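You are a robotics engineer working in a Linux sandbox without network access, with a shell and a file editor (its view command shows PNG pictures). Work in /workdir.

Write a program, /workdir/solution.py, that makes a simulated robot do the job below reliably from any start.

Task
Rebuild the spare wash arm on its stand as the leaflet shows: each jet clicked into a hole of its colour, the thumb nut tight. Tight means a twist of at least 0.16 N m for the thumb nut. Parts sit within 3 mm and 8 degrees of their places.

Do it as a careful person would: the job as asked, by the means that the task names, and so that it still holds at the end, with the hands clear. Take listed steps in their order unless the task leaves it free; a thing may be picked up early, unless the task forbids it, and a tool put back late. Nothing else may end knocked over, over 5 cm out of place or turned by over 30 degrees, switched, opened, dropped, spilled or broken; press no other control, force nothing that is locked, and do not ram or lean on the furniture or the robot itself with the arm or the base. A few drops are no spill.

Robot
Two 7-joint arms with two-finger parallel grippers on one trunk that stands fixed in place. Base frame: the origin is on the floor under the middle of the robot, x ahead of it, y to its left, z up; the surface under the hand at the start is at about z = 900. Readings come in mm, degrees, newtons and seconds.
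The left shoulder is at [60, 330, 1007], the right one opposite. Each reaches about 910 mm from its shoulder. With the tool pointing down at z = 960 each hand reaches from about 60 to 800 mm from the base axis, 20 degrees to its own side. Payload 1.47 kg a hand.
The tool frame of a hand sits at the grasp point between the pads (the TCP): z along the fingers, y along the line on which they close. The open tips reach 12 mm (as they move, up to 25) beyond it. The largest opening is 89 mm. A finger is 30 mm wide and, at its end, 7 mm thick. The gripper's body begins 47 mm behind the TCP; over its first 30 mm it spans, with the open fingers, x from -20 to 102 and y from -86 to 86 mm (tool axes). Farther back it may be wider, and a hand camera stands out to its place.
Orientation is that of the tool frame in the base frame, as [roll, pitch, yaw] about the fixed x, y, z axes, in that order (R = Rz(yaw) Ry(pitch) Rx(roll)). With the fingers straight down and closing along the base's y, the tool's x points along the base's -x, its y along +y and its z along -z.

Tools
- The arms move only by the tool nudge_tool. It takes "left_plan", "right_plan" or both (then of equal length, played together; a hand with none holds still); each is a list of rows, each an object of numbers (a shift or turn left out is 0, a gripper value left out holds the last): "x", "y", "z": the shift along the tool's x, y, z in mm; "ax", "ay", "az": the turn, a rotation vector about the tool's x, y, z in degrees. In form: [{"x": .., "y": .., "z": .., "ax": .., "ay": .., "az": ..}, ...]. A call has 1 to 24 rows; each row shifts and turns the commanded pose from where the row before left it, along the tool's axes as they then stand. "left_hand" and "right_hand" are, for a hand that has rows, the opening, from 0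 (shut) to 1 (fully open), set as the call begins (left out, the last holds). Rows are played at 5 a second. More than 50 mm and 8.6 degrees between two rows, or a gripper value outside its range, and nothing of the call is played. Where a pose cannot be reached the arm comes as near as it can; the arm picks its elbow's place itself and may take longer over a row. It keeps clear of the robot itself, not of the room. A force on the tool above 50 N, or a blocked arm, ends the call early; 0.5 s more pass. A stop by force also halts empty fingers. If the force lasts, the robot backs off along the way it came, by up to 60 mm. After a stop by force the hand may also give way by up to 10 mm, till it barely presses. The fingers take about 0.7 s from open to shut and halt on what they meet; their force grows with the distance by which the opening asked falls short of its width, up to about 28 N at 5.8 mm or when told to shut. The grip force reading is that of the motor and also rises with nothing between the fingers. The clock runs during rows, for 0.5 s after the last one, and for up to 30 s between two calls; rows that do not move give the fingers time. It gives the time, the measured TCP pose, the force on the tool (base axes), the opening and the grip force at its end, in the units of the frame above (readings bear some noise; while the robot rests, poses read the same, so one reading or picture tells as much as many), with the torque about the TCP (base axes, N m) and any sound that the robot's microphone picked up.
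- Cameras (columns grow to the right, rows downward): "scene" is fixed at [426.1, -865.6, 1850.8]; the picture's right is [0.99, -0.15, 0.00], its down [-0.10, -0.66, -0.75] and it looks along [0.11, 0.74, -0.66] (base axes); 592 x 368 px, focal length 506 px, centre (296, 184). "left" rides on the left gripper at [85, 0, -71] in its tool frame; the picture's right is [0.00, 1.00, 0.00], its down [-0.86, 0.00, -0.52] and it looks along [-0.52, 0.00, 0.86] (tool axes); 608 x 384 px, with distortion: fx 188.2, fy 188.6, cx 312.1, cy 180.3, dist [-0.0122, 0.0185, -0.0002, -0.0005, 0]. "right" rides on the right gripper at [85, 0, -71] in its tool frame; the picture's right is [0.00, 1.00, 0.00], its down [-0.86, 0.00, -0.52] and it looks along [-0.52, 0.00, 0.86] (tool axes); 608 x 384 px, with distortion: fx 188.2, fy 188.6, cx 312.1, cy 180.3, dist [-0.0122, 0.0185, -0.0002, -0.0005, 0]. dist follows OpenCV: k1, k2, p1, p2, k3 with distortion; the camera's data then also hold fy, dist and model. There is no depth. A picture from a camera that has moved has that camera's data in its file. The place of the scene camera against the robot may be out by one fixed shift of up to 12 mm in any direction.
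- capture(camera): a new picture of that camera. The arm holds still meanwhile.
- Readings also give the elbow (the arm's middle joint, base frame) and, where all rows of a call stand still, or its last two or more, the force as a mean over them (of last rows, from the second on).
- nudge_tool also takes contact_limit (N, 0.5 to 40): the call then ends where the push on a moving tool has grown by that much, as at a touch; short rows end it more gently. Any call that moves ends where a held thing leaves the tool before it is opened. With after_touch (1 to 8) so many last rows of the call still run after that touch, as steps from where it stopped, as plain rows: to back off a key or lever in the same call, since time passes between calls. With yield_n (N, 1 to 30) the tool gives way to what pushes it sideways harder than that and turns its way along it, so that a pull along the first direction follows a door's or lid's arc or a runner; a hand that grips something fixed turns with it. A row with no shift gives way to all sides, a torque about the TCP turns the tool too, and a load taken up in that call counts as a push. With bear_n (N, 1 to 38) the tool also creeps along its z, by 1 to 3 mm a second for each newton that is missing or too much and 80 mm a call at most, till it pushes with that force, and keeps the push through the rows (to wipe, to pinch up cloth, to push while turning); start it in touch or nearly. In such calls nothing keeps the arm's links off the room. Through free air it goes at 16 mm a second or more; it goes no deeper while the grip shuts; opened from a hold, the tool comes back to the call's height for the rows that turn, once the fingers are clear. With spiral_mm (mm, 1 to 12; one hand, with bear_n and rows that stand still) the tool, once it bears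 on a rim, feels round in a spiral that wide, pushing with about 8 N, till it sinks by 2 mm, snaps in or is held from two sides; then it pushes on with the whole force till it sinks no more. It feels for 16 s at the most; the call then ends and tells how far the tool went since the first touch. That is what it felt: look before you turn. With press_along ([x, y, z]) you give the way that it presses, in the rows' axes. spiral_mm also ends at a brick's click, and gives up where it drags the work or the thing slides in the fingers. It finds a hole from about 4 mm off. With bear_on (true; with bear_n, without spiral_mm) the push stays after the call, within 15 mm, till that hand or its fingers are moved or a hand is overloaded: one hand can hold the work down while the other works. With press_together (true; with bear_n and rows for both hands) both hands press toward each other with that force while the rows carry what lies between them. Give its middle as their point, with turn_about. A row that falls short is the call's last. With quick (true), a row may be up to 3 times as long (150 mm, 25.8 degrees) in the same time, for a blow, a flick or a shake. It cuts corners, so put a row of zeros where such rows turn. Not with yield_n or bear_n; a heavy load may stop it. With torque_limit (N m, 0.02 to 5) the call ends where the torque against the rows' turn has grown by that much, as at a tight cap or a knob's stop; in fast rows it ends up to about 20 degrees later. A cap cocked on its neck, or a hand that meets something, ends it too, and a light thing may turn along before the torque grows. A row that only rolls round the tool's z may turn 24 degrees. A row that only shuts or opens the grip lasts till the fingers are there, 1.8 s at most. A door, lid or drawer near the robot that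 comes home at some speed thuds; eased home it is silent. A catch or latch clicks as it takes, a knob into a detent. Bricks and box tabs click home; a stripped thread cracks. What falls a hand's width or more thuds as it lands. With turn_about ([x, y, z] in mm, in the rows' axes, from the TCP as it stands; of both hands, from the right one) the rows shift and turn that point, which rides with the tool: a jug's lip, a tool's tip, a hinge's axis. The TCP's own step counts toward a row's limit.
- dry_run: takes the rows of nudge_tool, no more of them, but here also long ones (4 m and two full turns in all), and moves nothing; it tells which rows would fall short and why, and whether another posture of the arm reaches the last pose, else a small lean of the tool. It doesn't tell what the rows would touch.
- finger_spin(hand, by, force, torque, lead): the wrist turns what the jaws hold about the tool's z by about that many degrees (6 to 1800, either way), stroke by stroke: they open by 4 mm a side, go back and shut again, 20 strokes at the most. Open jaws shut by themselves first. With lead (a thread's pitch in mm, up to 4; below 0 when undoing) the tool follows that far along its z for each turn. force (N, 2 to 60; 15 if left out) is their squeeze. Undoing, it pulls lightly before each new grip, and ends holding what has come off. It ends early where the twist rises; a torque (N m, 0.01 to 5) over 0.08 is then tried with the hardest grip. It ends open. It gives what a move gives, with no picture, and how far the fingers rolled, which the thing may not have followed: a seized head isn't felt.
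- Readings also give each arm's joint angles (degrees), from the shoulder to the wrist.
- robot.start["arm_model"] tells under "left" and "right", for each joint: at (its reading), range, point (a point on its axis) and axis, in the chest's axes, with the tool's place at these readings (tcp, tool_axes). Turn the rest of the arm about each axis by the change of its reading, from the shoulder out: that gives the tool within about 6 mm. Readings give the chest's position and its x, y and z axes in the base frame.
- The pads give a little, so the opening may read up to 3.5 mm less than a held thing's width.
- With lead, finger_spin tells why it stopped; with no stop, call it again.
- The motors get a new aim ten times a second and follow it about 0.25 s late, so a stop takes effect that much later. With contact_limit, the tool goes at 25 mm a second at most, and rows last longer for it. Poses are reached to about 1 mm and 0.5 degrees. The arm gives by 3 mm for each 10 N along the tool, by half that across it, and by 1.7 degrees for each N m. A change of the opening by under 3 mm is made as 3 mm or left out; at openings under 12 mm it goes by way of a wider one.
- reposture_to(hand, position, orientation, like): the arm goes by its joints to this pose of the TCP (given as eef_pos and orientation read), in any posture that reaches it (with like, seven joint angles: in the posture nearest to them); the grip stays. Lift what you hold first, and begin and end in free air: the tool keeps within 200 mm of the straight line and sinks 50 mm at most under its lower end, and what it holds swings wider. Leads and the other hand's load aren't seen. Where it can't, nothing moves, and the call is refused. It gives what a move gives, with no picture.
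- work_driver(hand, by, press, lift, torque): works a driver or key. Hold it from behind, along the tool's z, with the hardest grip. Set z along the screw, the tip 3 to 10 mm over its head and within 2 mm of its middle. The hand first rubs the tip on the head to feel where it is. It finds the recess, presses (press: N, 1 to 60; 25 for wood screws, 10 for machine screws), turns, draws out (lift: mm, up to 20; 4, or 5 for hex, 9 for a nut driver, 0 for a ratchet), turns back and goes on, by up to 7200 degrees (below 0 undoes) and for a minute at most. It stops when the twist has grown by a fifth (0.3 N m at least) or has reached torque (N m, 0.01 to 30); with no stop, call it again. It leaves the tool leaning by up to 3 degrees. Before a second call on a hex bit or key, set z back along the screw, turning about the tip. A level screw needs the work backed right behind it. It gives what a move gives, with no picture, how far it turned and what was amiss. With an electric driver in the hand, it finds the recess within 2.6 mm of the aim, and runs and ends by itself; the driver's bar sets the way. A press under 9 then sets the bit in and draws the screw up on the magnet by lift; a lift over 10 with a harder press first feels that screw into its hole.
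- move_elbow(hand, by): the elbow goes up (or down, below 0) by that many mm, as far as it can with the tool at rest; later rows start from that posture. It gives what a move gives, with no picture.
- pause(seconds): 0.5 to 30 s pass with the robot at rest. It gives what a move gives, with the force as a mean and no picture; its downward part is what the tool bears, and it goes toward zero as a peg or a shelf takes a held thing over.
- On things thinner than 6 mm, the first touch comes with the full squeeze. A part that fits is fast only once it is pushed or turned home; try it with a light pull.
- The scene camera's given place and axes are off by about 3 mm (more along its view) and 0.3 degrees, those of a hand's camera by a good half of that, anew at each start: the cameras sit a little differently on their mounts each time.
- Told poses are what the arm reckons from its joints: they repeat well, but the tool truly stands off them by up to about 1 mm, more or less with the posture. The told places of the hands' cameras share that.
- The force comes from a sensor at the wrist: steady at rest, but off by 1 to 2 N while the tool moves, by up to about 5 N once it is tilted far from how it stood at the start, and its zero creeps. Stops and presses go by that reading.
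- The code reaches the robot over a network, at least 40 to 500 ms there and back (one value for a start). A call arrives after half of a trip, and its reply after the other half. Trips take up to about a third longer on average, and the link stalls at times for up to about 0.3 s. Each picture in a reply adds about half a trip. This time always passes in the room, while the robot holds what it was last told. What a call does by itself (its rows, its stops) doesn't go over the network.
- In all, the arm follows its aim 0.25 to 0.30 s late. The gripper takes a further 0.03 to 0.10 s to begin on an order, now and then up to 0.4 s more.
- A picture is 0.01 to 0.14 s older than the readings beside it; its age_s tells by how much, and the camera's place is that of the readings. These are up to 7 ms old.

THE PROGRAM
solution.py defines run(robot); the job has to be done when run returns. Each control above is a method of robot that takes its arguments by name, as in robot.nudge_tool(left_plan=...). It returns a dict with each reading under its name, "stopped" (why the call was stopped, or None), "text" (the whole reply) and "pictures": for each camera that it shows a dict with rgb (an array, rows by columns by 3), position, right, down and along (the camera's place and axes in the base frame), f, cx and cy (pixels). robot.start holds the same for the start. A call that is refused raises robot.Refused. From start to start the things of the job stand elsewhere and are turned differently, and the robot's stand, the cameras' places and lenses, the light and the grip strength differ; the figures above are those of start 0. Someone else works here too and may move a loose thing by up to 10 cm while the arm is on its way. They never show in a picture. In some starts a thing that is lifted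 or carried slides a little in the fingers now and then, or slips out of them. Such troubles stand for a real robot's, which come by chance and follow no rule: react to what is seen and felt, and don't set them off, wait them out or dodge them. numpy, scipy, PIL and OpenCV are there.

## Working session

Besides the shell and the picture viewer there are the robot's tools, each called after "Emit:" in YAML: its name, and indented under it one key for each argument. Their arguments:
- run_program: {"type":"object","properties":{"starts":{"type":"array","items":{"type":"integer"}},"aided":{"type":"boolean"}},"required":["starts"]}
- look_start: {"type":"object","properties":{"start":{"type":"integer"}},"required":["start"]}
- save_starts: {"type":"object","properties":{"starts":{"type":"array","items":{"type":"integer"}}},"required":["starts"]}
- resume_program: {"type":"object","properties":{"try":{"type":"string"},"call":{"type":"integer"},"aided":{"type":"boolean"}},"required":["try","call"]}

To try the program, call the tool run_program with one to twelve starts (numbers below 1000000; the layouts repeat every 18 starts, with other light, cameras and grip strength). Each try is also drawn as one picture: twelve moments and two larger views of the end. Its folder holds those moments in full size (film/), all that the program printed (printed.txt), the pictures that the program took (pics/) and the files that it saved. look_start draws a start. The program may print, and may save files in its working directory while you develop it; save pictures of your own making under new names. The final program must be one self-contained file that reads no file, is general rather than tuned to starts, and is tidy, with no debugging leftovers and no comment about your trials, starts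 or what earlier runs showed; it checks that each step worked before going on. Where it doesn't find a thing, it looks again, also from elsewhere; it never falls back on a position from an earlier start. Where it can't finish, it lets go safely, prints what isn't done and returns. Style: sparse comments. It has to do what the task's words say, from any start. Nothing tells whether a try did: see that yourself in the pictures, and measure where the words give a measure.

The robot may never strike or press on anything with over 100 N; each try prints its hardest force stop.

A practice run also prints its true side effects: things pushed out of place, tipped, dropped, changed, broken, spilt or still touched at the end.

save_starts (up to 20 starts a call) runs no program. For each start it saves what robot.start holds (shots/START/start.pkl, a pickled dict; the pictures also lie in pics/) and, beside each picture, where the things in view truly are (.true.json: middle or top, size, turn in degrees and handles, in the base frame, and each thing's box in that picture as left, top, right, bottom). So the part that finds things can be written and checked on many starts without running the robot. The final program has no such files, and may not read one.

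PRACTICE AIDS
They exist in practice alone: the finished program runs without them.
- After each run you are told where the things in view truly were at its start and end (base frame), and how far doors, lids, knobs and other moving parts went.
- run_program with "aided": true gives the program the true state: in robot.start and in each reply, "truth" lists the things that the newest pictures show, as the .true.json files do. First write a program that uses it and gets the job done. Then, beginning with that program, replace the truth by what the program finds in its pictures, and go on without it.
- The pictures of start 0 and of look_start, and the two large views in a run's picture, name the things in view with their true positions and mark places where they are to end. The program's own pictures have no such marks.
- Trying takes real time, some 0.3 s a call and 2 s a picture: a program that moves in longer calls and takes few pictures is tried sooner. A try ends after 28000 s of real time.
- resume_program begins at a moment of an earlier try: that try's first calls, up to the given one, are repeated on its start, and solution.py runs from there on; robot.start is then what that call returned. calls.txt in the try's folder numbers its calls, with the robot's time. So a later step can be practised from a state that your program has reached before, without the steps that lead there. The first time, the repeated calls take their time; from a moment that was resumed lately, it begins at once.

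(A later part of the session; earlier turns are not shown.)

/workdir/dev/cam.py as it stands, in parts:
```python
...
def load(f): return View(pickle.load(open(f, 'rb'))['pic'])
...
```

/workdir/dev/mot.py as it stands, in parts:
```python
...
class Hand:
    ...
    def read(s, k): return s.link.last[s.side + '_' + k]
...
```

View /workdir/v/a.png

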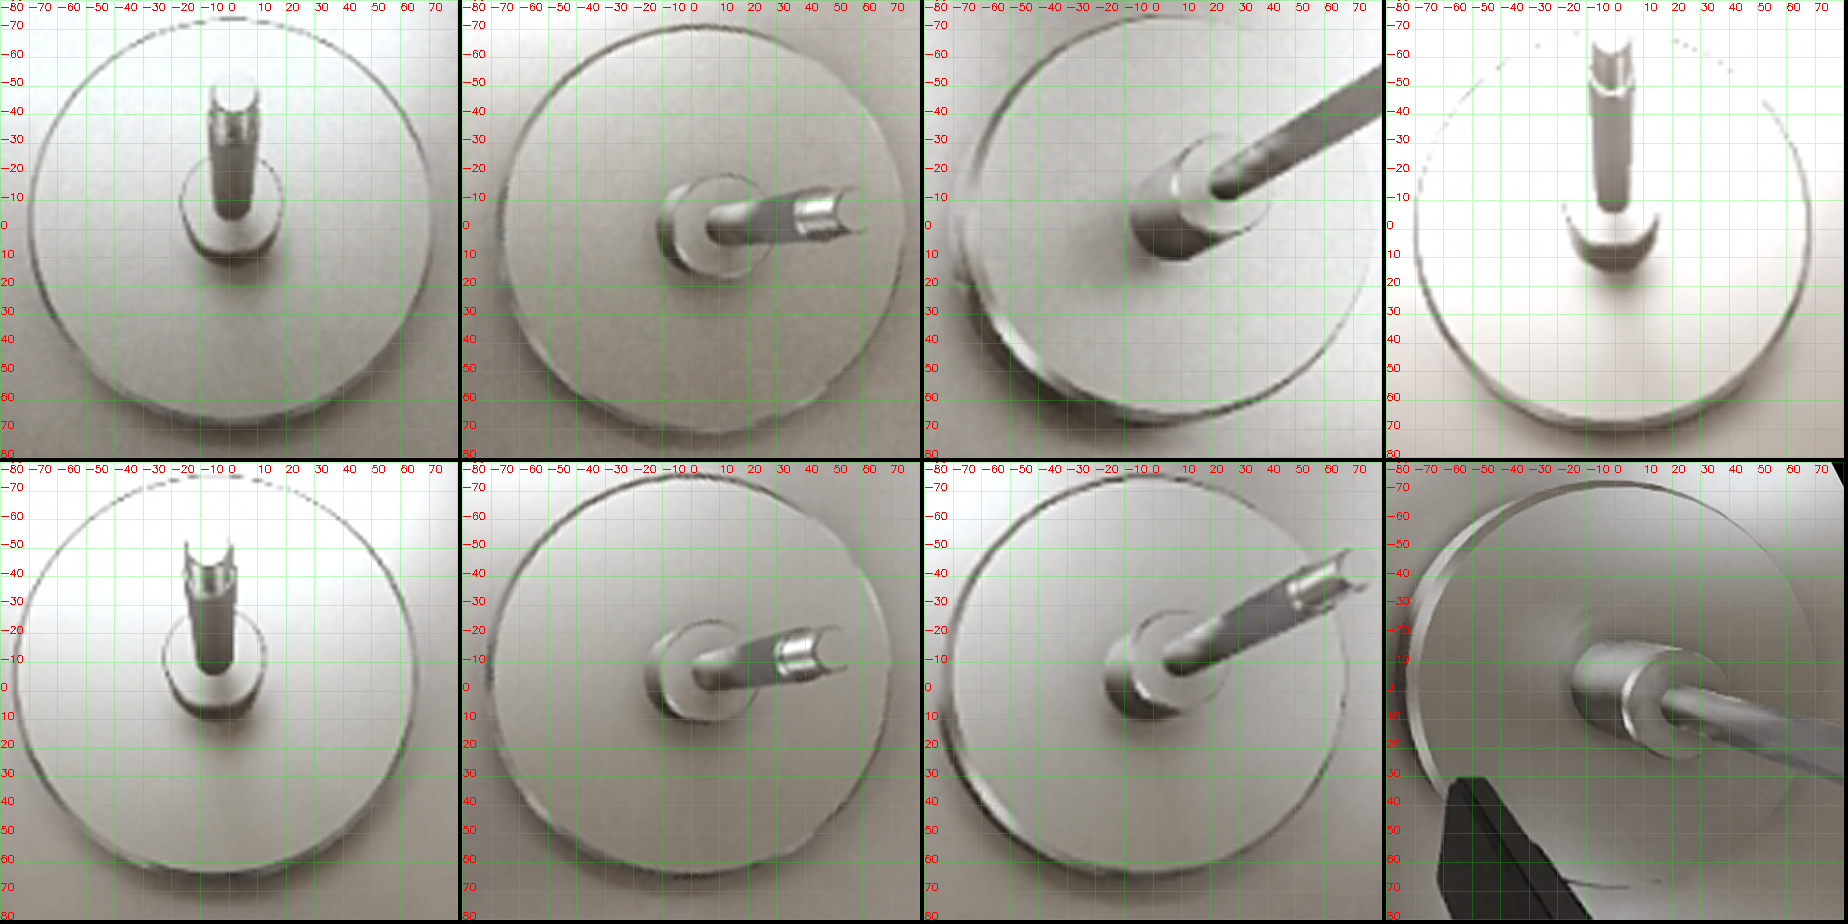

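```bash
mkdir -p /workdir/src; cd /workdir/src; cat > a_base.py <<'E'
"""Rebuild the spare wash arm: ring, arm, bush, rose and nut go on the stand, then the jets."""
from collections import namedtuple
from itertools import product

import cv2
import numpy as np
from scipy.optimize import least_squares, minimize
from scipy.spatial.transform import Rotation

# Lengths are in mm, angles in degrees; heights of parts count from the table.
Part = namedtuple('Part', 'name radius thick height bore seat')
RING = Part('bearing ring', 19, 12, 12, 6.5, 40)
ARM = Part('wash arm', 26, 26, 26, 10.5, 52)
BUSH = Part('hub bush', 19, 12, 32, 6.5, 58)
ROSE = Part('rinse rose', 27, 14, 14, 6.3, 90)
NUT = Part('thumb nut', 17, 18, 18, 5.5, 105)
SPINDLE_TOP, BASE_RADIUS, BASE_TOP, PITCH = 119, 69.5, 14, 1.5
BAR_HALF, BAR_TOP = np.array([195., 16.]), 22
HOLES = {-175: 'red', -135: 'yellow', -95: 'blue', -55: 'blue',
         55: 'blue', 95: 'blue', 135: 'yellow', 175: 'red'}
COLOURS = ('blue', 'yellow', 'red')
BLOCK_HALF, BLOCK_TOP = np.array([83., 52.]), 20
TRAY_HALF, TRAY_RIM, TRAY_FLOOR = np.array([95., 70.]), 12, 4
# A jet is two convex bodies, each a list of (offset from the head's centre toward the tip, radius).
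JET_BODIES = (((-6.5, 7), (-3.8, 9), (6.5, 9)), ((6.5, 5), (15, 5), (18.5, 3)))
HEAD, TIP = 6.5, 18.5
UP = np.array([0., 0., 1.])


class Trouble(Exception):
    """A step could not be done."""


def norm(v):
    return float(np.linalg.norm(v))


def unit(v):
    return np.asarray(v, float) / max(norm(v), 1e-9)


def turn(vector):
    return cv2.Rodrigues(np.radians(np.asarray(vector, float)))[0]


def turn_of(matrix):
    return np.degrees(Rotation.from_matrix(matrix).as_rotvec())


def heading(angle):
    return np.array([np.cos(np.radians(angle)), np.sin(np.radians(angle)), 0.])


def azimuth(v):
    return float(np.degrees(np.arctan2(v[1], v[0])))


def wrap(angle, period=360):
    return (angle + period / 2) % period - period / 2


def at(point, z):
    return np.array([point[0], point[1], z], float)


def apart(a, b):
    return float(np.hypot(a[0] - b[0], a[1] - b[1]))


def tool(yaw, lean=0.):
    """Fingers down with the camera toward yaw, then leant so that they point that way."""
    return turn([0, 0, yaw]) @ turn([0, -lean, 0]) @ np.diag([1., -1., -1.])


def reach(opening):
    """How far the fingertips stand beyond the TCP."""
    return float(np.interp(opening, [0, 14, 28, 40, 53, 71, 89], [24.5, 25.1, 24.9, 23.9, 22, 17.9, 12]))


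def outline(opening):
    """Half width of the gripper at distances behind the fingertips."""
    half = opening / 2
    return (0, half + 7.5), (38, half + 9), (55, half + 24), (70, half + 42)

E
cat > b_vis.py <<'E'

class View:
    """A hand camera's picture; fix is that camera's live mount correction."""

    def __init__(self, picture, tcp, axes, opening, fix):
        u, _, vt = np.linalg.svd(np.array([picture['right'], picture['down'], picture['along']], float).T)
        self.told = np.array(picture['position'], float), u @ vt
        self.fix, self.tcp, self.axes = fix, tcp, axes
        self.focal = np.array([picture['f'], picture.get('fy', picture['f'])], float)
        self.centre = np.array([picture['cx'], picture['cy']], float)
        self.dist = np.array(picture.get('dist', np.zeros(5)), float)
        rgb = np.asarray(picture['rgb'], np.float32)
        self.free = self.free_of_gripper(rgb.shape[:2], opening)
        self.rgb = self.balanced(rgb)
        self.tints = {}

    def free_of_gripper(self, shape, opening):
        mask = np.ones(shape, np.uint8)
        tip, steps = reach(opening), outline(opening)
        solids = [[(x, y, z) for x in (-22, 24) for y in (-70, 70) for z in (-42, -52)]]
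        for side, pair in product((-1, 1), zip(steps, steps[1:])):
            solids.append([(x, side * y, tip - back) for back, half in pair
                           for x in (-15, 15) for y in (opening / 2, half)])
        for solid in solids:
            corners = self.project(self.tcp + np.array(solid) @ self.axes.T)
            cv2.fillConvexPoly(mask, cv2.convexHull(corners.astype(np.int32)), 0)
        return cv2.erode(mask, np.ones((9, 9), np.uint8)).astype(np.float32)

    def balanced(self, rgb):
        pixels = rgb[::3, ::3][self.free[::3, ::3] > 0]
        high, low = pixels.max(1), pixels.min(1)
        grey = pixels[(high < 245) & (high > 60) & (low > .6 * high)]
        if len(grey) < 200:
            return rgb
        gain = 1 / np.median(grey / grey.mean(1, keepdims=True), axis=0)
        return np.minimum(rgb * gain, 255 * gain.min()).astype(np.float32)

    def pose(self, fix=None):
        fix = self.fix if fix is None else fix
        position, axes = self.told
        return position + axes @ fix[:3], axes @ turn(fix[3:])

    @property
    def eye(self):
        return self.pose()[0]

    def project(self, points, fix=None):
        position, axes = self.pose(fix)
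        q = (np.asarray(points, float) - position) @ axes
        depth = np.maximum(q[..., 2], 1e-2)
        x, y = np.clip(q[..., 0] / depth, -4, 4), np.clip(q[..., 1] / depth, -4, 4)
        k1, k2, p1, p2, k3 = self.dist
        r = x * x + y * y
        g = 1 + r * (k1 + r * (k2 + r * k3))
        return np.stack([x * g + 2 * p1 * x * y + p2 * (r + 2 * x * x),
                         y * g + 2 * p2 * x * y + p1 * (r + 2 * y * y)], -1) * self.focal + self.centre

    def rays(self, pixels):
        matrix = np.array([[self.focal[0], 0, self.centre[0]], [0, self.focal[1], self.centre[1]], [0, 0, 1]])
        flat = cv2.undistortPoints(np.array(pixels, float).reshape(-1, 1, 2), matrix, self.dist)[:, 0]
        rays = np.c_[flat, np.ones(len(flat))] @ self.pose()[1].T
        return rays / np.linalg.norm(rays, axis=1, keepdims=True)

    def ground(self, pixels, z):
        rays = self.rays(pixels)
        return self.eye + rays * (z - self.eye[2]) / np.minimum(rays[:, 2:], -1e-3)

    def grain(self, point):
        """Size of a pixel at that point."""
        return norm(point - self.eye) / self.focal[0]

    def sample(self, image, points):
        """Values at a 2-d array of points."""
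        uv = self.project(points).astype(np.float32)
        return cv2.remap(image, uv[..., 0], uv[..., 1], cv2.INTER_LINEAR)

    def sees(self, point, radius):
        return self.sample(self.free, (point + radius * circle(12))[None]).mean()

    def tint(self, colour):
        if colour not in self.tints:
            r, g, b = cv2.split(self.rgb)
            self.tints[colour] = np.maximum(0, {
                'blue': lambda: b - np.maximum(r, g),
                'yellow': lambda: np.minimum(r, g) - b - abs(r - g),
                'red': lambda: r - g - 1.2 * abs(g - b),
                'orange': lambda: np.minimum(r - g, g - b),
                'teal': lambda: np.minimum(g, b) - r - 1.5 * abs(b - g),
                'light': lambda: np.minimum(np.minimum(r, g), b)}[colour]())
        return self.tints[colour]

    def cover(self, colour):
        """How much of each pixel is covered by a thing of that colour."""
        if (colour, 'cover') not in self.tints:
            tint = self.tint(colour)
            level = cv2.dilate(cv2.GaussianBlur(tint, (0, 0), .7), np.ones((5, 5), np.uint8))
            strong = np.clip((tint / (self.rgb.max(2) + 25) - .07) / .08, 0, 1)
            self.tints[colour, 'cover'] = strong * np.clip(2 * tint / np.maximum(level, 30) - .5, 0, 1)
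        return self.tints[colour, 'cover']


def circle(count):
    angles = np.arange(count) * 2 * np.pi / count
    return np.stack([np.cos(angles), np.sin(angles), 0 * angles], 1)


class Sheet:
    """A level grid of cells on which pictures are compared with shapes."""

    def __init__(self, centre, half, cell):
        self.cell = cell
        counts = np.ceil(np.broadcast_to(half, 2) / cell).astype(int)
        self.x, self.y = np.meshgrid(*[c + cell * np.arange(-n, n + 1) for c, n in zip(centre, counts)],
                                     indexing='ij')

    def points(self, z):
        return np.stack([self.x, self.y, np.full(self.x.shape, z)], -1)

    def distance(self, point):
        return np.hypot(self.x - point[0], self.y - point[1])

    def kernel(self, half):
        k = Sheet((0, 0), half, self.cell)
        return k.x, k.y, np.hypot(k.x, k.y)

    def mean(self, image, inner, outer):
        r = self.kernel(outer + self.cell)[2]
        band = np.clip(np.minimum(r - inner, outer - r) / self.cell + .5, 0, 1)
        return cv2.filter2D(image, -1, band / band.sum())

    def rim(self, view, z, radius, sharp=0., hidden=True):
        """How well edges at height z follow a circle round each cell."""
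        points = self.points(z)
        image = view.sample(view.rgb, points)
        grain = max(self.cell, view.grain(points[len(points) // 2, points.shape[1] // 2]) * .7)
        image = cv2.GaussianBlur(image, (0, 0), .5 * grain / self.cell)
        gx, gy = (cv2.Sobel(image, -1, *d) * grain / self.cell / 8 for d in ((0, 1), (1, 0)))
        power = (gx * gx + gy * gy).mean(2) + 3
        weight = (power / 100) ** sharp / power
        if hidden:
            weight *= view.sample(view.free, points) > .99
        x, y, r = self.kernel(radius + 2 * grain)
        band = np.exp(-((r - radius) / (.7 * grain)) ** 2)
        band /= band.sum() * np.maximum(r, 1e-6) ** 2
        return (cv2.filter2D((gx * gx - gy * gy).mean(2) * weight, -1, band * (x * x - y * y))
                + cv2.filter2D((gx * gy).mean(2) * weight, -1, band * 4 * x * y))

    def peak(self, score):
        i, j = np.unravel_index(np.argmax(score), score.shape)
        point = np.array([self.x[i, j], self.y[i, j]])
        for k, line in enumerate((score[max(i - 1, 0):i + 2, j], score[i, max(j - 1, 0):j + 2])):
            if len(line) == 3 and line[0] + line[2] < 2 * line[1]:
                point[k] += self.cell * (line[0] - line[2]) / (2 * (line[0] + line[2] - 2 * line[1]))
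        return point, float(score[i, j])


def workspace(cell):
    return Sheet((540, 90), (310, 540), cell)


def colour_ring(view, point, colour, play):
    """Centre of the coloured ring round a hole near the point, or None."""
    grain = view.grain(point)
    if grain > 2.2 or view.sees(point, 13) < .95:
        return None
    sheet = Sheet(point, play + 16, .4)
    image = view.sample(view.tint(colour), sheet.points(point[2]))
    ring = np.exp(-((sheet.kernel(15)[2] - 10.8) / np.hypot(1.3, grain)) ** 2).astype(np.float32)
    match = np.pad(cv2.matchTemplate(image, ring, cv2.TM_CCOEFF_NORMED), len(ring) // 2)
    centre, score = sheet.peak(match)
    if score > .6 and image.max() > 12 and apart(centre, point) < play:
        return at(centre, point[2])


def find_bar(views, z):
    """Centre and direction of the wash arm from its pattern of coloured rings."""
    sheet = workspace(1.5)
    maps = {}
    for colour in COLOURS:
        best = 0
        for view in views:
            image = np.sqrt(view.sample(view.tint(colour) * view.free, sheet.points(z)))
            around = np.maximum(sheet.mean(image, -9, 6), sheet.mean(image, 15, 19))
            best = np.maximum(best, np.clip(sheet.mean(image, 9, 12.5) - around, 0, 3))
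        maps[colour] = cv2.blur(cv2.dilate(best, np.ones((3, 3), np.uint8)), (3, 3))
    found = []
    for angle in np.arange(-180, 0, 1.5):
        total = 0
        for offset, colour in HOLES.items():
            dx, dy = heading(angle)[:2] * offset / sheet.cell
            total = total + cv2.warpAffine(maps[colour], np.array([[1, 0, -dy], [0, 1, -dx]]), sheet.x.shape[::-1])
        found.append((*sheet.peak(total), angle))
    centre, score, angle = max(found, key=lambda f: f[1])
    return (at(centre, z), angle) if score > 10 else None


def bar_marks(views, centre, direction, play, offsets=HOLES):
    marks = []
    for view, offset in product(views, offsets):
        point = colour_ring(view, centre + offset * direction, HOLES[offset], play)
        if point is not None:
            marks.append((view, offset, view.project(point)))
    return marks


def mark_errors(marks, centre, direction, fix=None):
    return np.concatenate([view.project(centre + offset * direction, fix) - pixel for view, offset, pixel in marks])


def refine_bar(views, centre, angle, play=9):
    marks = bar_marks(views, centre, heading(angle), play)
    if len({offset for _, offset, _ in marks}) < 4:
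        return None
    fit = least_squares(lambda p: mark_errors(marks, at(p, centre[2]), heading(p[2])), [*centre[:2], angle],
                        loss='cauchy', f_scale=1.)
    return (at(fit.x, centre[2]), fit.x[2]) if np.median(abs(fit.fun)) < 3 else None


def calibrate(views, centre, angle):
    """Mount correction that makes all views of the arm's rings agree, or None."""
    marks = bar_marks(views, centre, heading(angle), 12)
    if len(marks) < 12 or len({view for view, _, _ in marks}) < 3:
        return None
    prior = np.array([.1, .1, .1, .8, .8, .8])

    def errors(p):
        return np.r_[mark_errors(marks, at(p[6:], centre[2]), heading(p[8]), p[:6]), prior * p[:6]]

    fit = least_squares(errors, [*views[0].fix, *centre[:2], angle], loss='soft_l1', f_scale=.4)
    return fit.x[:6] if np.percentile(abs(fit.fun), 75) < .8 else None


def find_stand(views, table, sheet):
    total = sum(np.maximum(sheet.rim(view, table + BASE_TOP, BASE_RADIUS), 0) ** 2 for view in views)
    centre, score = sheet.peak(total)
    return at(centre, table) if score > .1 else None


def centre_stand(view, guess):
    """The base's chamfer is a thin dark circle when seen from straight above."""
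    spokes, radii = circle(120), np.arange(BASE_RADIUS - 9, BASE_RADIUS + 9, .2)
    origin = guess + BASE_TOP * UP
    points = origin + spokes[:, None] * radii[:, None]
    profile = cv2.blur(view.sample(view.tint('light'), points), (1, 3))
    width = view.grain(origin) / .2
    dark = cv2.GaussianBlur(profile, (0, 1), 1.6 * width) - cv2.GaussianBlur(profile, (0, 1), .5 * width)
    good = (dark.max(1) > 1.5) & (view.sample(view.free, points).min(1) > .99)
    if good.sum() < 50:
        return None
    edge = points[good, dark.argmax(1)[good], :2]
    fit = least_squares(lambda p: np.linalg.norm(edge - p[:2], axis=1) - p[2], [*guess[:2], BASE_RADIUS], loss='soft_l1')
    fit = least_squares(lambda p: np.linalg.norm(edge - p[:2], axis=1) - p[2], fit.x, loss='cauchy', f_scale=.4)
    if (abs(fit.fun) < .8).sum() >= 45 and abs(fit.x[2] - BASE_RADIUS) < 2.5:
        return at(fit.x, guess[2])

E
cat > ../dev/tv.py <<'E'
import sys,glob,pickle,time
exec(open('/workdir/src/a_base.py').read()+open('/workdir/src/b_vis.py').read())
def mk(f,fix):
    d=pickle.load(open(f,'rb')); r=d['read']; n=f.split('/')[-1]
    side='right' if n[:2] in('sR','rc') or n[0]=='j' else 'left'
    v=View(d['pic'],np.array(r[side+'_eef_pos']),Rotation.from_euler('xyz',r[side+'_orientation'],degrees=True).as_matrix(),r[side+'_opening'],fix[side]); v.truth=r.get('truth'); return v
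def dataset(s):
    fix={'left':np.zeros(6),'right':np.zeros(6)}
    V={f.split('/')[-1][:-4]:mk(f,fix) for f in glob.glob(f'/workdir/runs/010_start{s}/*.pkl')}
    T={}
    for v in V.values():
        for t in v.truth: T[t['name'] if t['name']!='spray jet' else tuple(t['centre'])]=t
    return V,fix,T
def calib(V,fix,show=False):
    b=find_bar([V[n] for n in('sL0','sL1','sR0','sR1')],922)
    for sd,names in(('left','sL0 sL1 lc0 lc1 lc2'),('right','sR0 sR1 rc0 rc1 rc2')):
        vs=[V[n] for n in names.split()]
        bb=refine_bar(vs,*b,12); f=calibrate(vs,*bb); fix[sd][:]=f
        if show:
            bb=refine_bar(vs,*bb); m=bar_marks(vs,bb[0],heading(bb[1]),5)
            print('  ',sd,f.round(2),bb[0].round(2),round(bb[1],2),len(m),'rms',np.sqrt((mark_errors(m,bb[0],heading(bb[1]))**2).mean()).round(2))
    return b
np.set_printoptions(suppress=True,linewidth=200)
E
cat > /tmp/c.py <<'E'
exec(open('/workdir/dev/tv.py').read())
for s in (1,3,5,7,11,16):
    V,fix,T=dataset(s); t=time.time()
    print(s,T['spare wash arm']['centre'],T['spare wash arm']['yaw']); b=calib(V,fix,True)
    S=find_stand([V[n] for n in('sL0','sL1','sR0','sR1')],900,workspace(1.5))
    print('   stand',T['spindle stand']['centre'],S.round(1),[None if (c:=centre_stand(V[n],S)) is None else c[:2].round(1).tolist() for n in('st0','st1','sR0')],round(time.time()-t,1))
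I=[]
for n in ('lc2','j1'):
    v=V[n]; I.append((v.rgb*(.6+.4*v.free[...,None]))[...,::-1])
    I.append(np.dstack([v.cover(c) for c in ('blue','yellow','red')])*255)
cv2.imwrite('/workdir/v/a.png',np.vstack([np.hstack(I[:2]),np.hstack(I[2:])]))
E
python3 /tmp/c.py
```

```text
1 [449.0, 135.0, 913.0] -97.0
   left [ 0.22  0.21  2.85 -0.09  0.11 -0.07] [448.42 135.23 922.  ] -96.93 24 rms 0.13
   right [-0.5  -0.21 -6.23  0.1  -0.06 -0.1 ] [448.76 135.29 922.  ] -96.85 29 rms 0.16
   stand [589.0, 97.0, 959.0] [591.4  98.1 900. ] [[589.9, 97.2], [589.5, 97.3], [590.0, 99.1]] 2.0
3 [484.0, -33.0, 913.0] -84.0
   left [-0.91  0.65  3.22 -0.03 -0.12 -0.04] [484.23 -33.08 922.  ] -84.27 26 rms 0.14
   right [-0.19 -1.69 -2.35 -0.11  0.11  0.09] [484.46 -33.16 922.  ] -84.35 29 rms 0.11
   stand [642.0, -30.0, 959.0] [644.6 -29.8 900. ] [[641.4, -29.4], [641.0, -31.3], [641.9, -29.7]] 1.9
5 [425.0, 26.0, 913.0] -97.0
   left [ 3.13  1.19  0.91 -0.05 -0.03 -0.1 ] [426.02  26.91 922.  ] -96.67 27 rms 0.14
   right [-0.74  0.8   3.01 -0.13  0.03 -0.05] [425.61  25.72 922.  ] -96.81 26 rms 0.1
   stand [592.0, 32.0, 959.0] [594.2  34.1 900. ] [[592.7, 34.3], [591.8, 33.1], [592.2, 33.1]] 1.9
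7 [452.0, 33.0, 913.0] -90.0
   left [ 2.9   2.63  1.71 -0.12  0.05  0.01] [452.13  33.31 922.  ] -90.35 31 rms 0.15
   right [ 0.79 -1.33 -3.84 -0.08 -0.01 -0.  ] [451.75  32.77 922.  ] -90.29 27 rms 0.11
   stand [585.0, 36.0, 959.0] [587.  37. 900.] [[585.9, 37.6], [585.5, 36.3], [584.4, 37.6]] 2.0
11 [433.0, 150.0, 913.0] -93.0
   left [ 0.28  0.43  3.17 -0.03  0.01 -0.02] [432.98 149.27 922.  ] -93.11 25 rms 0.14
   right [-0.47  0.41 -1.95 -0.02  0.04 -0.19] [433.05 149.57 922.  ] -93.1 25 rms 0.1
   stand [569.0, 2.0, 959.0] [571.    1.3 900. ] [[570.0, 1.3], [568.5, 0.0], [569.1, 1.7]] 1.9
16 [517.0, 224.0, 913.0] -10.0
   left [2.39 1.65 2.81 0.16 0.09 0.08] [516.73 223.12 922.  ] -10.61 27 rms 0.1
   right [-0.35 -0.76  1.11 -0.24 -0.26  0.11] [517.15 224.23 922.  ] -10.63 19 rms 0.08
   stand [594.0, 50.0, 959.0] [594.4  49.4 900. ] [[592.2, 48.8], [592.0, 48.1], [592.5, 50.7]] 1.8[ WARN:0@12.629] global loadsave.cpp:1063 imwrite_ Unsupported depth image for selected encoder is fallbacked to CV_8U.
```

View /workdir/v/a.png

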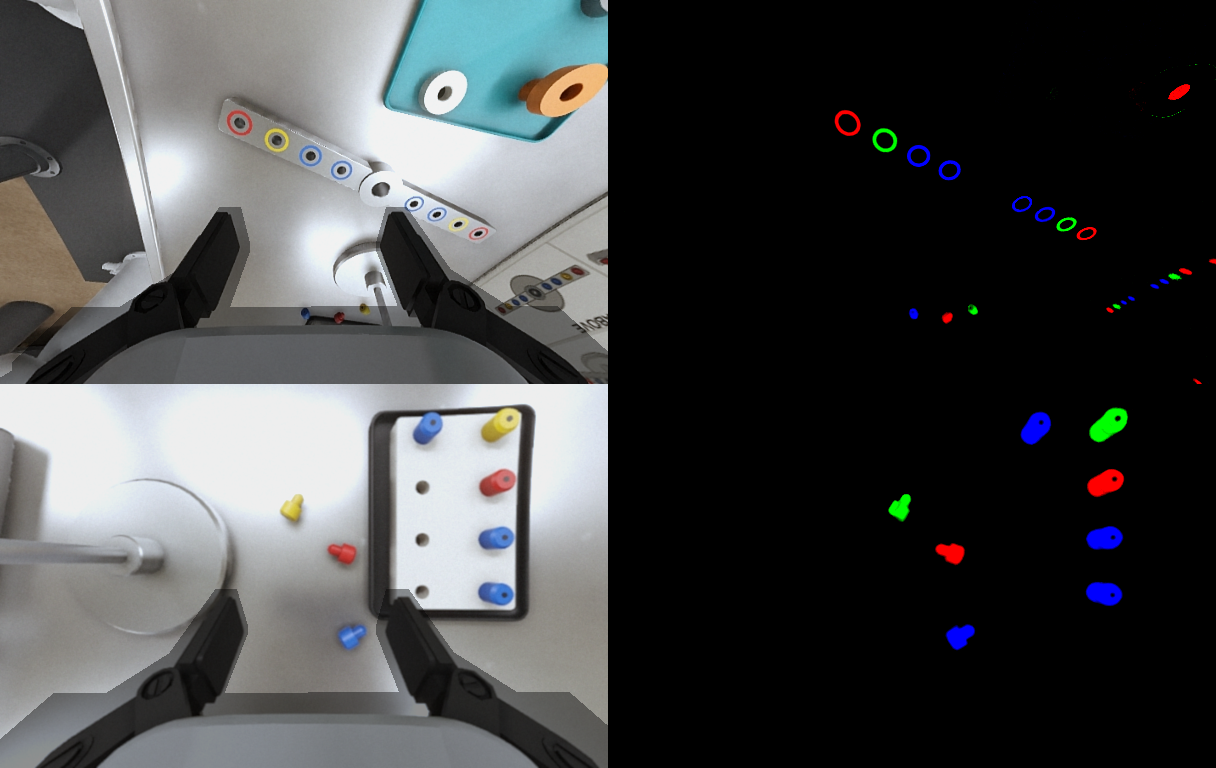

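```bash
cd /workdir/src; cat > c_vis.py <<'E'

class Box:
    """A level rectangle."""

    def __init__(self, centre, angle, half):
        self.centre, self.angle, self.half = np.array(centre[:2], float), angle, np.array(half, float)
        self.axes = np.array([heading(angle)[:2], heading(angle + 90)[:2]])

    def outside(self, points):
        """Signed level distance from its edge."""
        d = abs((points[..., :2] - self.centre) @ self.axes.T) - self.half
        return np.linalg.norm(np.maximum(d, 0), axis=-1) + np.minimum(d.max(-1), 0)

    def point(self, local, z):
        flat = self.centre + np.asarray(local, float) @ self.axes
        return np.concatenate([flat, np.full(flat.shape[:-1] + (1,), z)], -1)


def part_colour(view, sheet, part, z):
    """How well the colour round each cell suits the part's top, from 0 to 1."""
    image = view.sample(view.rgb, sheet.points(z))
    mean = sheet.mean(image, part.bore + 3, part.radius - 3)
    r, g, b = cv2.split(mean)
    high = mean.max(2) + 1
    if part is BUSH:
        return np.clip(np.minimum(r - g, g - b) / high / .08 - .3, 0, 1)
    shade = high / np.median(view.tint('light')[view.free > 0])
    grey = np.clip((.4 - (high - mean.min(2)) / (high + 30)) / .15, 0, 1)
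    if part is NUT:
        return grey * np.clip((.8 - shade) / .15, 0, 1)
    return grey * np.clip((shade - (.7 if part is RING else .4)) / .15, 0, 1)


def part_match(view, sheet, part, top, sharp=0., hidden=True):
    outer = sheet.rim(view, top - (4 if part is ROSE else 0), part.radius, sharp, hidden)
    bore = sheet.rim(view, top, part.bore, sharp, hidden)
    return np.sqrt(np.maximum(outer, 0) * np.maximum(bore, 0))


def find_part(views, part, table, sheet, allowed):
    top = table + 2 + part.height
    total = sum((part_match(view, sheet, part, top) * part_colour(view, sheet, part, top)) ** 2 for view in views)
    centre, score = sheet.peak(total * allowed)
    return centre if score > .15 else None


def centre_part(view, part, top, play, hidden=True):
    """Centre of the part's top face near that point, or None."""
    sheet = Sheet(top, play + part.radius + 4, .4)
    near = sheet.distance(top) < play
    good = part_match(view, sheet, part, top[2], 0, hidden) * part_colour(view, sheet, part, top[2]) * near
    rough, score = sheet.peak(good)
    if score < .35:
        return None
    sharp = part_match(view, sheet, part, top[2], .3, hidden)
    return at(sheet.peak(sharp * (sheet.distance(rough) < 2.5))[0], top[2])


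def find_parts_tray(views, table):
    """The teal tray, from the view that shows it most nearly from above."""
    sheet, found = workspace(1.5), []
    points = sheet.points(table + 20)
    for view in views:
        teal = view.sample((view.tint('teal') > 14).astype(np.float32), points) > .5
        teal = cv2.morphologyEx(teal.astype(np.uint8), cv2.MORPH_OPEN, np.ones((3, 3), np.uint8))
        shapes = cv2.findContours(teal, cv2.RETR_EXTERNAL, cv2.CHAIN_APPROX_NONE)[0]
        if shapes:
            cells = max(shapes, key=cv2.contourArea)[:, 0]
            centre, size, angle = cv2.minAreaRect(points[cells[:, 1], cells[:, 0], :2].astype(np.float32))
            if 160 < min(size) and max(size) < 210:
                found.append((apart(view.eye, centre), Box(centre, angle + 90 * (size[1] > size[0]), (95, 85))))
    return min(found, key=lambda f: f[0])[1] if found else None


def find_jet_tray(views, table):
    """The white block of the jet tray, known by the black groove round it."""
    sheet, top, found = Sheet((560, -170), (320, 400), 3.), table + BLOCK_TOP, []
    x, y, _ = sheet.kernel(120)
    images = [np.log(view.sample(view.tint('light') * view.free + 120 * (1 - view.free), sheet.points(top)) + 25)
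              for view in views]
    for angle in range(0, 180, 4):
        d = Box((0, 0), angle, BLOCK_HALF).outside(np.stack([x, y], -1))
        inner, groove = (d > -14) & (d < -2), (d > 2) & (d < 12)
        for view, image in zip(views, images):
            score = cv2.filter2D(image, -1, inner / inner.sum() - groove / groove.sum())
            centre, best = sheet.peak(score * (sheet.distance(view.eye) < 190))
            found.append((best - apart(centre, view.eye) / 500, centre, angle, view))
    score, centre, angle, view = max(found, key=lambda f: f[0])
    if score < .4:
        return None
    run = np.linspace(-.85, .85, 30)
    edge = np.array([(s, t) for t in run for s in (-1, 1)] + [(t, s) for t in run for s in (-1, 1)])
    normal = np.trunc(edge)
    facing = (Box(centre, angle, BLOCK_HALF).point(edge * BLOCK_HALF, top) - view.eye)[:, :2]
    keep = (facing * (normal @ Box(centre, angle, BLOCK_HALF).axes)).sum(1) > -8

    def contrast(p, gap):
        box = Box(p, p[2], BLOCK_HALF)
        points = np.array([box.point(edge * BLOCK_HALF + s * gap * normal, top)[keep] for s in (-1, 1)])
        inner, outer = view.sample(view.tint('light'), points)
        return -np.mean((inner - outer) * view.sample(view.free, points).min(0))

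    pose = np.array([*centre, angle])
    for gap in (5, 1.5):
        simplex = pose + np.vstack([np.zeros(3), np.eye(3) * gap / 2])
        pose = minimize(contrast, pose, (gap,), 'Nelder-Mead', options={'initial_simplex': simplex, 'xatol': .03}).x
    return Box(pose, pose[2], BLOCK_HALF)


class Blob:
    """The pixels round one jet in one view."""
    SLANT = np.radians(np.arange(-90, 91, 15)).astype(np.float32)

    def __init__(self, view, colour, point, radius=25):
        grain = view.grain(point)
        step = max(1, round(1 / grain))
        n = int(radius / grain / step)
        u, v = np.meshgrid(*[np.arange(-n, n + 1)] * 2)
        pixels = np.c_[u.ravel(), v.ravel()][(u * u + v * v).ravel() <= n * n] * step + np.rint(view.project(point))
        pixels = np.clip(pixels, 0, np.array(view.free.shape[::-1]) - 1).astype(int)
        self.where = pixels[:, 1], pixels[:, 0]
        self.view, self.eye, self.rays, self.soft = view, view.eye, view.rays(pixels), 1.6 * grain
        self.cover = view.cover(colour)[self.where]
        others = sum(view.cover(c)[self.where] for c in COLOURS if c != colour)
        self.weight = 1. * (others < .2)

    def ignore(self, hidden):
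        self.weight = self.weight * ~hidden
        return self

    def level(self, z):
        return self.eye + self.rays * (z - self.eye[2]) / np.minimum(self.rays[:, 2:], -1e-3)

    def draw(self, head, axis, bodies):
        """The share of each pixel that a jet in that pose would cover."""
        offset = self.eye - head
        along = self.rays @ axis
        slope = np.sqrt(np.maximum(1 - along ** 2, 1e-8))
        depth = self.rays @ offset
        forward = (offset @ axis - depth * along) / slope
        aside = np.sqrt(np.maximum(offset @ offset - depth ** 2 - forward ** 2, 0))
        sin, cos = np.sin(self.SLANT)[:, None], np.cos(self.SLANT)[:, None]
        lift = sin * slope.astype(np.float32)
        across = np.sqrt(np.maximum(1 - lift * lift, 0))
        place = cos * aside.astype(np.float32) + sin * forward.astype(np.float32)
        gap = np.min([(place - np.max([s * lift + r * across for s, r in body], 0)).max(0) for body in bodies], 0)
        top = offset + HEAD * axis
        nozzle = top - self.rays * (top @ axis / np.maximum(along, .05))[:, None]
        nozzle = (2.1 - np.linalg.norm(nozzle, axis=1)) * np.maximum(along, .05)
        gap = np.where(along > .3, np.maximum(gap, nozzle), gap)
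        return .5 - .5 * np.tanh(2 * gap / self.soft)


def overlap(blobs, head, axis, bodies=JET_BODIES):
    both = either = 1e-6
    for blob in blobs:
        drawn = blob.draw(head, axis, bodies)
        both += blob.weight @ np.minimum(drawn, blob.cover)
        either += blob.weight @ np.maximum(drawn, blob.cover)
    return both / either if either > 20 else 0.


def fit_jet(blobs, pose, start, prior=0., bodies=JET_BODIES):
    """Fit the parameters of pose(p) -> (head, axis) to the outlines; gives overlap, head and axis."""
    start = np.array(start, float)

    def errors(step):
        head, axis = pose(start + step)
        return np.concatenate([(b.draw(head, axis, bodies) - b.cover) * b.weight for b in blobs] + [prior * step])

    def slopes(step):
        here = errors(step)
        return np.array([(errors(step + .05 * e) - here) / .05 for e in np.eye(len(step))]).T

    step = least_squares(errors, 0 * start, slopes, max_nfev=25, xtol=1e-3, ftol=1e-3).x
    head, axis = pose(start + step)
    return overlap(blobs, head, axis, bodies), head, axis


def upright_jet(blobs, head):
    return fit_jet(blobs, lambda p: (at(p, head[2]), -UP), head[:2], bodies=JET_BODIES[:1])


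def free_jet(blobs, head, axis):
    across = np.linalg.svd(axis[None])[2][1:]
    return fit_jet(blobs, lambda p: (p[:3], unit(axis + p[3:] @ across / 8)), [*head, 0, 0], .1)


def loose_jet(blobs, guess, table):
    """Full pose of a jet that lies somewhere near the guess."""
    normal, moment = .01 * np.eye(3), .01 * guess
    for blob in blobs:
        ray = unit((blob.cover * blob.weight + 1e-6) @ blob.rays)
        across = np.eye(3) - np.outer(ray, ray)
        normal, moment = normal + across, moment + across @ blob.eye
    middle = np.linalg.solve(normal, moment)
    axes = [UP, -UP] + [unit(heading(a) + rise * UP) for a in range(0, 360, 24) for rise in (-1, 0, 1)]
    axes.sort(key=lambda axis: -overlap(blobs, middle - 2.5 * axis, axis))
    score, head, axis = max((free_jet(blobs, middle - 2.5 * axis, axis) for axis in axes[:4]), key=lambda f: f[0])
    if abs(axis[2]) < .3 and abs(head[2] - table - 9) < 3:
        lying = fit_jet(blobs, lambda p: (at(p, table + 9), heading(7 * p[2])), [*head[:2], azimuth(axis) / 7])
        if lying[0] > score - .025:
            return lying
    return score, head, axis


def jet_spots(views, colour, z):
    """Places where patches of that colour are about as big as a jet."""
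    spots = []
    for view in views:
        mask = (view.cover(colour) * view.free > .5).astype(np.uint8)
        _, _, stats, centres = cv2.connectedComponentsWithStats(mask)
        for area, centre in zip(stats[1:, cv2.CC_STAT_AREA], centres[1:]):
            point = view.ground(centre, z)[0]
            if apart(point, view.eye) < 260 and 130 < area * ((view.eye[2] - z) / view.focal[0]) ** 2 < 900:
                spots.append((apart(point, view.eye), point))
    merged = []
    for _, point in sorted(spots, key=lambda s: s[0]):
        if all(apart(point, other) > 17 for other in merged):
            merged.append(point)
    return merged

E
sed -i "s#open('/workdir/src/b_vis.py').read())#open('/workdir/src/b_vis.py').read()+open('/workdir/src/c_vis.py').read())#" ../dev/tv.py
cat > /tmp/c.py <<'E'
exec(open('/workdir/dev/tv.py').read())
for s in (1,3,5,7,11,16):
    V,fix,T=dataset(s); b=calib(V,fix); t=time.time()
    sv=[V[n] for n in('sL0','sL1','sR0','sR1')]
    tray=find_parts_tray(sv,900); tt=T['hub parts tray']; jt=find_jet_tray(sv[2:],900); t2=T['jet tray']; j2=find_jet_tray([V['j0'],V['j1'],V['j2']],900)
    print(s,'teal',(tray.centre-tt['centre'][:2]).round(1),round(wrap(tray.angle-tt['yaw'],90),1),'jt',(jt.centre-t2['centre'][:2]).round(1),round(wrap(jt.angle-t2['yaw'],90),1),(j2.centre-t2['centre'][:2]).round(1),round(time.time()-t,1))
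    sh=workspace(1.5); o='  '
    for part,n in((RING,'ring'),(BUSH,'bush'),(ROSE,'bush'),(NUT,'nut')):
        c=find_part(sv[:3],part,900,sh,1); tr=T[part.name]; top=tr['foot_top_z'][1]
        f=centre_part(V[n],part,at(c,top),8)
        o+=f"{n} {(c-tr['centre'][:2]).round(1)} {None if f is None else (f[:2]-tr['centre'][:2]).round(1)} | "
    print(o,round(time.time()-t,1))
    J=[x for x in T.values() if x['name']=='spray jet']; o='  '
    for col in COLOURS:
        for p in jet_spots(sv[2:],col,918):
            x=min(J,key=lambda x:apart(x['centre'],p))
            if apart(x['centre'],p)>15: o+=f'FALSE {col}{p.round()} '; continue
            if x['tilt']==0:
                sc,h,a=upright_jet([Blob(V['sR1'],col,at(p,926.5))],at(p,926.5)); o+=f"{col[0]}{sc:.2f}{(h[:2]-x['centre'][:2]).round(1)} "
            else:
                for vs in (sv[2:],[V['j0'],V['j1'],V['j2']]):
                    B=[Blob(v,col,at(p,912)) for v in vs if v.sees(p,14)>.9]
                    for bl in B: bl.ignore((jt.outside(bl.level(920))<0)&(bl.cover<.5))
                    if not B: continue
                    sc,h,a=loose_jet(B,at(p,912),900)
                    print(f"     {col} n{len(B)} {sc:.2f} err{(h+6*a-x['centre']).round(1)} tilt {np.degrees(np.arccos(-a[2])):.0f}/{x['tilt']} az {azimuth(a):.0f}")
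    print(o,round(time.time()-t,1))
E
python3 /tmp/c.py
```

```text
1 teal [-3.8 -2.4] -0.3 jt [ 0.  -1.7] 0.4 [ 28.6 159.5] 0.8
  ring [ 0.3 -1.1] [ 0.8 -0.2] | bush [0.5 0.2] [ 0.3 -0.2] | bush [1.2 0.7] [ 0.6 -0.6] | nut [0.9 1.1] [0.8 0.5] |  3.6
     yellow n2 0.81 err[1.1 0.1 0. ] tilt 90/90 az -164
     yellow n3 0.79 err[ 1.  -0.4  0. ] tilt 90/90 az -164
     red n1 0.94 err[1.5 1.3 2.1] tilt 164/180 az 69
     red n3 0.90 err[ 0.5 -0.   0.2] tilt 177/180 az -31
  b0.81[0.6 0.5] b0.79[1.1 0.2] FALSE blue[437.  42. 918.] b0.77[0.9 1.2] b0.77[1.3 0.8] FALSE blue[455. 193. 918.] FALSE yellow[432.   1. 918.] y0.77[1.6 0.3] FALSE red[427. -39. 918.] r0.79[0.9 0.7]  4.6
3 teal [-3.9  3.8] 0.1 jt [-0.3  1.7] -0.1 [20.3  2.1] 0.8
  ring [ 1.  -0.1] [ 0.4 -0.6] | bush [1.3 0.6] [ 0.3 -0. ] | bush [0.9 0.4] [-0.  -0.4] | nut [0.4 0.8] [ 0.5 -0.3] |  3.1
     blue n2 0.88 err[ 1.6 -0.   0.1] tilt 94/93 az 3
     blue n3 0.91 err[ 0.9 -0.  -0.7] tilt 91/93 az 3
     yellow n2 0.78 err[-0.1 -0.8  0. ] tilt 90/90 az -73
     yellow n3 0.83 err[-0.1 -0.3  0. ] tilt 90/90 az -73
     red n2 0.86 err[-0.2 -0.1  0. ] tilt 90/90 az -171
     red n1 0.86 err[0.2 0.1 0. ] tilt 90/90 az -171
  FALSE blue[489. -89. 918.] FALSE blue[479.  22. 918.] FALSE blue[ 494. -129.  918.] FALSE blue[474.  63. 918.] b0.81[-0.  -0.7] b0.80[ 0.2 -0.6] b0.81[ 0.8 -0.3] FALSE yellow[ 498. -167.  918.] y0.78[ 0.5 -0.3] FALSE red[ 502. -207.  918.] r0.77[ 0.2 -0.4] FALSE red[467. 144. 918.]  4.4
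5 teal [-3.   3.2] 0.0 jt [-0.6  1.6] 0.5 [22.7 -2.3] 0.8
  ring [0.2 0.7] [0.1 0.5] | bush [1.  1.6] [0.1 1.1] | bush [1.4 2.3] [0.1 1.4] | nut [0.7 1.1] [0.9 0.5] |  3.1
     blue n2 0.92 err[0.7 0.1 0.4] tilt 82/85 az -177
     blue n2 0.94 err[ 0.4 -0.6  0. ] tilt 83/85 az -177
     yellow n2 0.89 err[-5.3  1.7  5.3] tilt 137/51 az 154
     yellow n3 0.93 err[-0.4 -1.1 -0.5] tilt 51/51 az -24
     red n2 0.80 err[ 0.3 -0.1  0. ] tilt 90/90 az 61
     red n3 0.82 err[-0.2 -0.8  0. ] tilt 90/90 az 61
  b0.81[-0.2 -0.4] b0.81[ 0.2 -0.4] FALSE blue[418. -29. 918.] FALSE blue[413. -69. 918.] b0.82[0.4 0.1] y0.77[ 0.6 -0.2] FALSE yellow[ 408. -110.  918.] FALSE yellow[441. 163. 918.] r0.78[ 0.4 -0.2] FALSE red[ 401. -150.  918.] FALSE red[445. 203. 918.]  4.3
7 teal [-3.7  1.8] 0.2 jt [-0.5 -0.5] 0.3 [-0.6 -2.3] 0.8
  ring [-0.8 -0. ] [-0.1 -0.3] | bush [0.8 0.7] [0.6 0.5] | bush [0.1 0.6] [-0.3  0.1] | nut [0.3 0.6] [ 0.5 -0. ] |  3.1
     blue n2 0.90 err[ 0.  -0.8 -0.4] tilt 87/93 az 104
     blue n3 0.92 err[ 0.  -0.7 -0.1] tilt 91/93 az 102
     yellow n2 0.77 err[ 0.7 -0.5  0.2] tilt 121/90 az -114
     yellow n3 0.75 err[ 0.8 -0.   0. ] tilt 90/90 az -103
     red n2 0.91 err[-0.1 -0.6  0.7] tilt 178/180 az 62
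     red n2 0.89 err[-0.2 -0.8  0.8] tilt 177/180 az -38
  b0.83[-0.  -0.7] b0.80[ 0.1 -0.3] FALSE blue[451. -22. 918.] FALSE blue[450. -63. 918.] b0.82[ 0.9 -0.4] FALSE yellow[ 450. -103.  918.] y0.77[ 1.6 -0.4] FALSE yellow[452. 171. 918.] r0.76[ 0.1 -0.7] FALSE red[ 451. -145.  918.] FALSE red[452. 211. 918.]  4.4
11 teal [-3.2  0.5] -0.2 jt [-1.3  1.7] -0.4 [20.8 -3.8] 0.8
  ring [ 0.6 -0.6] [ 0.7 -0.7] | bush [ 1.2 -1.1] [ 0.3 -1.5] | bush [ 1.8 -0.2] None | nut [ 0.6 -0.1] [ 0.6 -0.6] |  3.3
     yellow n2 0.90 err[-0.9 -0.1  0.5] tilt 134/134 az -27
     yellow n2 0.93 err[-1.  -0.5 -1.4] tilt 134/134 az -27
     red n1 0.89 err[-0.6 -3.6 -6.2] tilt 92/90 az -163
     red n2 0.88 err[ 0.4 -1.3  0. ] tilt 90/90 az -163
  b0.80[-0.6 -0.9] b0.80[-0.3 -0.9] b0.81[ 0.3 -0.3] FALSE blue[427.  56. 918.] b0.79[ 0.5 -1.1] FALSE blue[435. 208. 918.] FALSE yellow[425.  15. 918.] y0.78[ 0.3 -1.4] FALSE red[422. -25. 918.] r0.75[ 0.1 -0.8]  4.1
16 teal [-3.  -1.1] 0.1 jt [-0.5  0.9] -0.4 [ -16.8 -106.7] 0.8
  ring [ 0.8 -0.3] [ 0.3 -1.2] | bush [ 0.5 -0.4] [-0.3 -1.7] | bush [1.3 0.2] [ 0.4 -0.9] | nut [ 0.9 -0.3] [ 1.1 -1. ] |  3.1
     blue n2 0.88 err[0.2 0.2 0. ] tilt 90/90 az -59
     blue n2 0.93 err[0.  0.3 0. ] tilt 90/90 az -58
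     yellow n2 0.68 err[-2.7  2.   1.5] tilt 147/90 az 162
     yellow n3 0.78 err[0.5 0.  0. ] tilt 90/90 az -33
     red n2 0.80 err[-0.5 -0.2  0. ] tilt 90/90 az 70
     red n3 0.88 err[-0.3 -0.2  0. ] tilt 90/90 az 70
  b0.84[-0.2  0.3] b0.82[0.2 0.2] b0.83[0.6 0.2] FALSE blue[572. 218. 918.] FALSE blue[612. 210. 918.] y0.79[ 1. -0.] r0.76[-0.2  0.1]  4.6
```

```bash
cd /workdir; cat > /tmp/d.py <<'E'
exec(open('/workdir/dev/tv.py').read())
rows=[]
def zoom(v,col,h,a,bodies=JET_BODIES,n=20):
    uv=np.rint(v.project(h+3*a)).astype(int); out=[]
    b=Blob(v,col,h); U,W=np.meshgrid(np.arange(-n,n,1/6)+uv[0],np.arange(-n,n,1/6)+uv[1])
    b.rays=v.rays(np.c_[U.ravel(),W.ravel()]); m=(b.draw(h,a,bodies).reshape(U.shape)>.5).astype(np.uint8)
    e=m-cv2.erode(m,np.ones((3,3),np.uint8))
    for im in (v.rgb[...,::-1],np.dstack([v.cover(col)*255]*3)):
        z=cv2.remap(np.ascontiguousarray(im),U.astype(np.float32),W.astype(np.float32),cv2.INTER_CUBIC).clip(0,255).astype(np.uint8); z[e>0]=(0,200,0); out.append(z)
    return np.vstack(out)
r=[]
for s,col,k in ((3,'yellow',0),(3,'red',0),(3,'blue',0),(7,'yellow',0),(16,'blue',0),(5,'red',0),(5,'red',1),(5,'blue',1)):
    V,fix,T=dataset(s); calib(V,fix); vs=[V['j0'],V['j1'],V['j2']]
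    J=[x for x in T.values() if x['name']=='spray jet' and (x['tilt']==0)==k]
    p=[p for p in jet_spots([V['sR0'],V['sR1']],col,918) if min(apart(x['centre'],p) for x in J)<12][0]
    B=[Blob(v,col,at(p,915)) for v in vs if v.sees(p,14)>.9]
    sc,h,a=loose_jet(B,at(p,912),900) if not k else upright_jet(B,at(p,926.5))
    r.append(zoom(B[0].view,col,h,a,JET_BODIES[:2-k]))
cv2.imwrite('v/a.png',np.hstack(r))
E
python3 /tmp/d.py
```

```text
Traceback (most recent call last):
  File "/tmp/d.py", line 18, in <module>
    r.append(zoom(B[0].view,col,h,a,JET_BODIES[:2-k]))
                  ~^^^
IndexError: list index out of range
```

View /workdir/v/a.png

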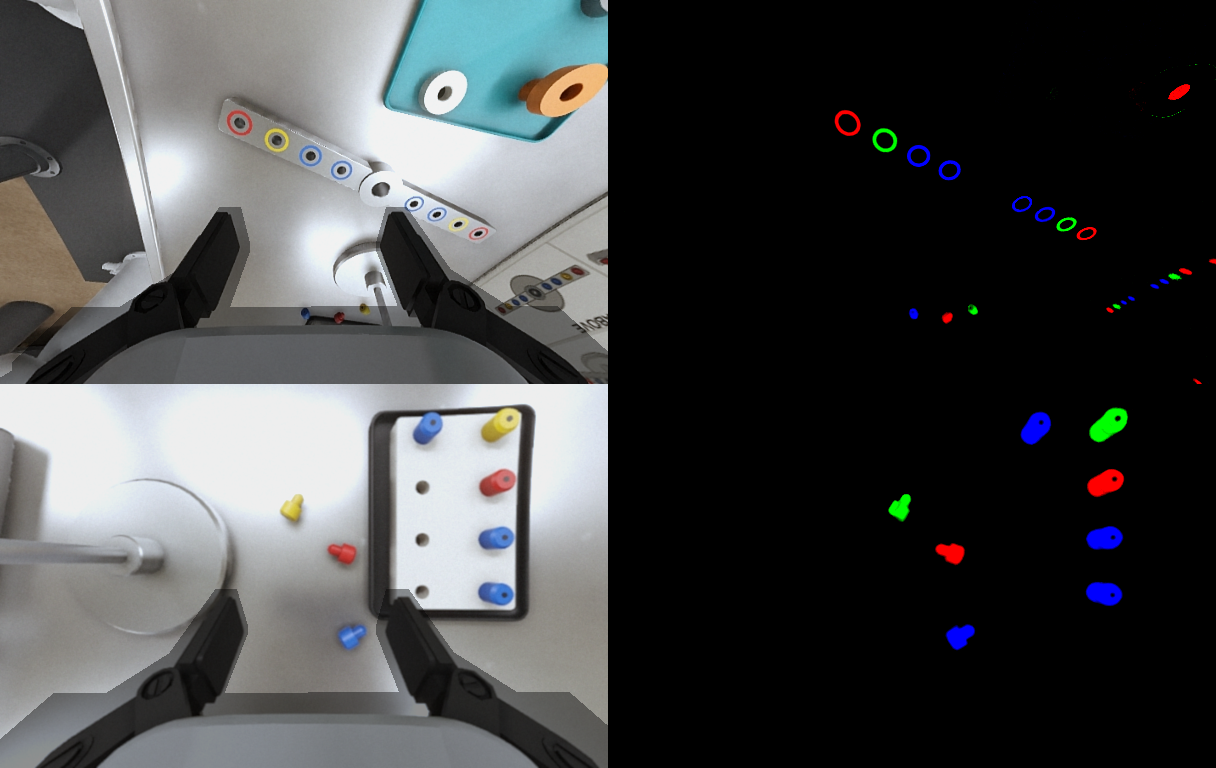

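```bash
cd /workdir; sed -i "s/(5,'red',1),(5,'blue',1)/(3,'red',1),(7,'blue',1)/" /tmp/d.py; python3 /tmp/d.py && echo ok
```

```text
ok
```

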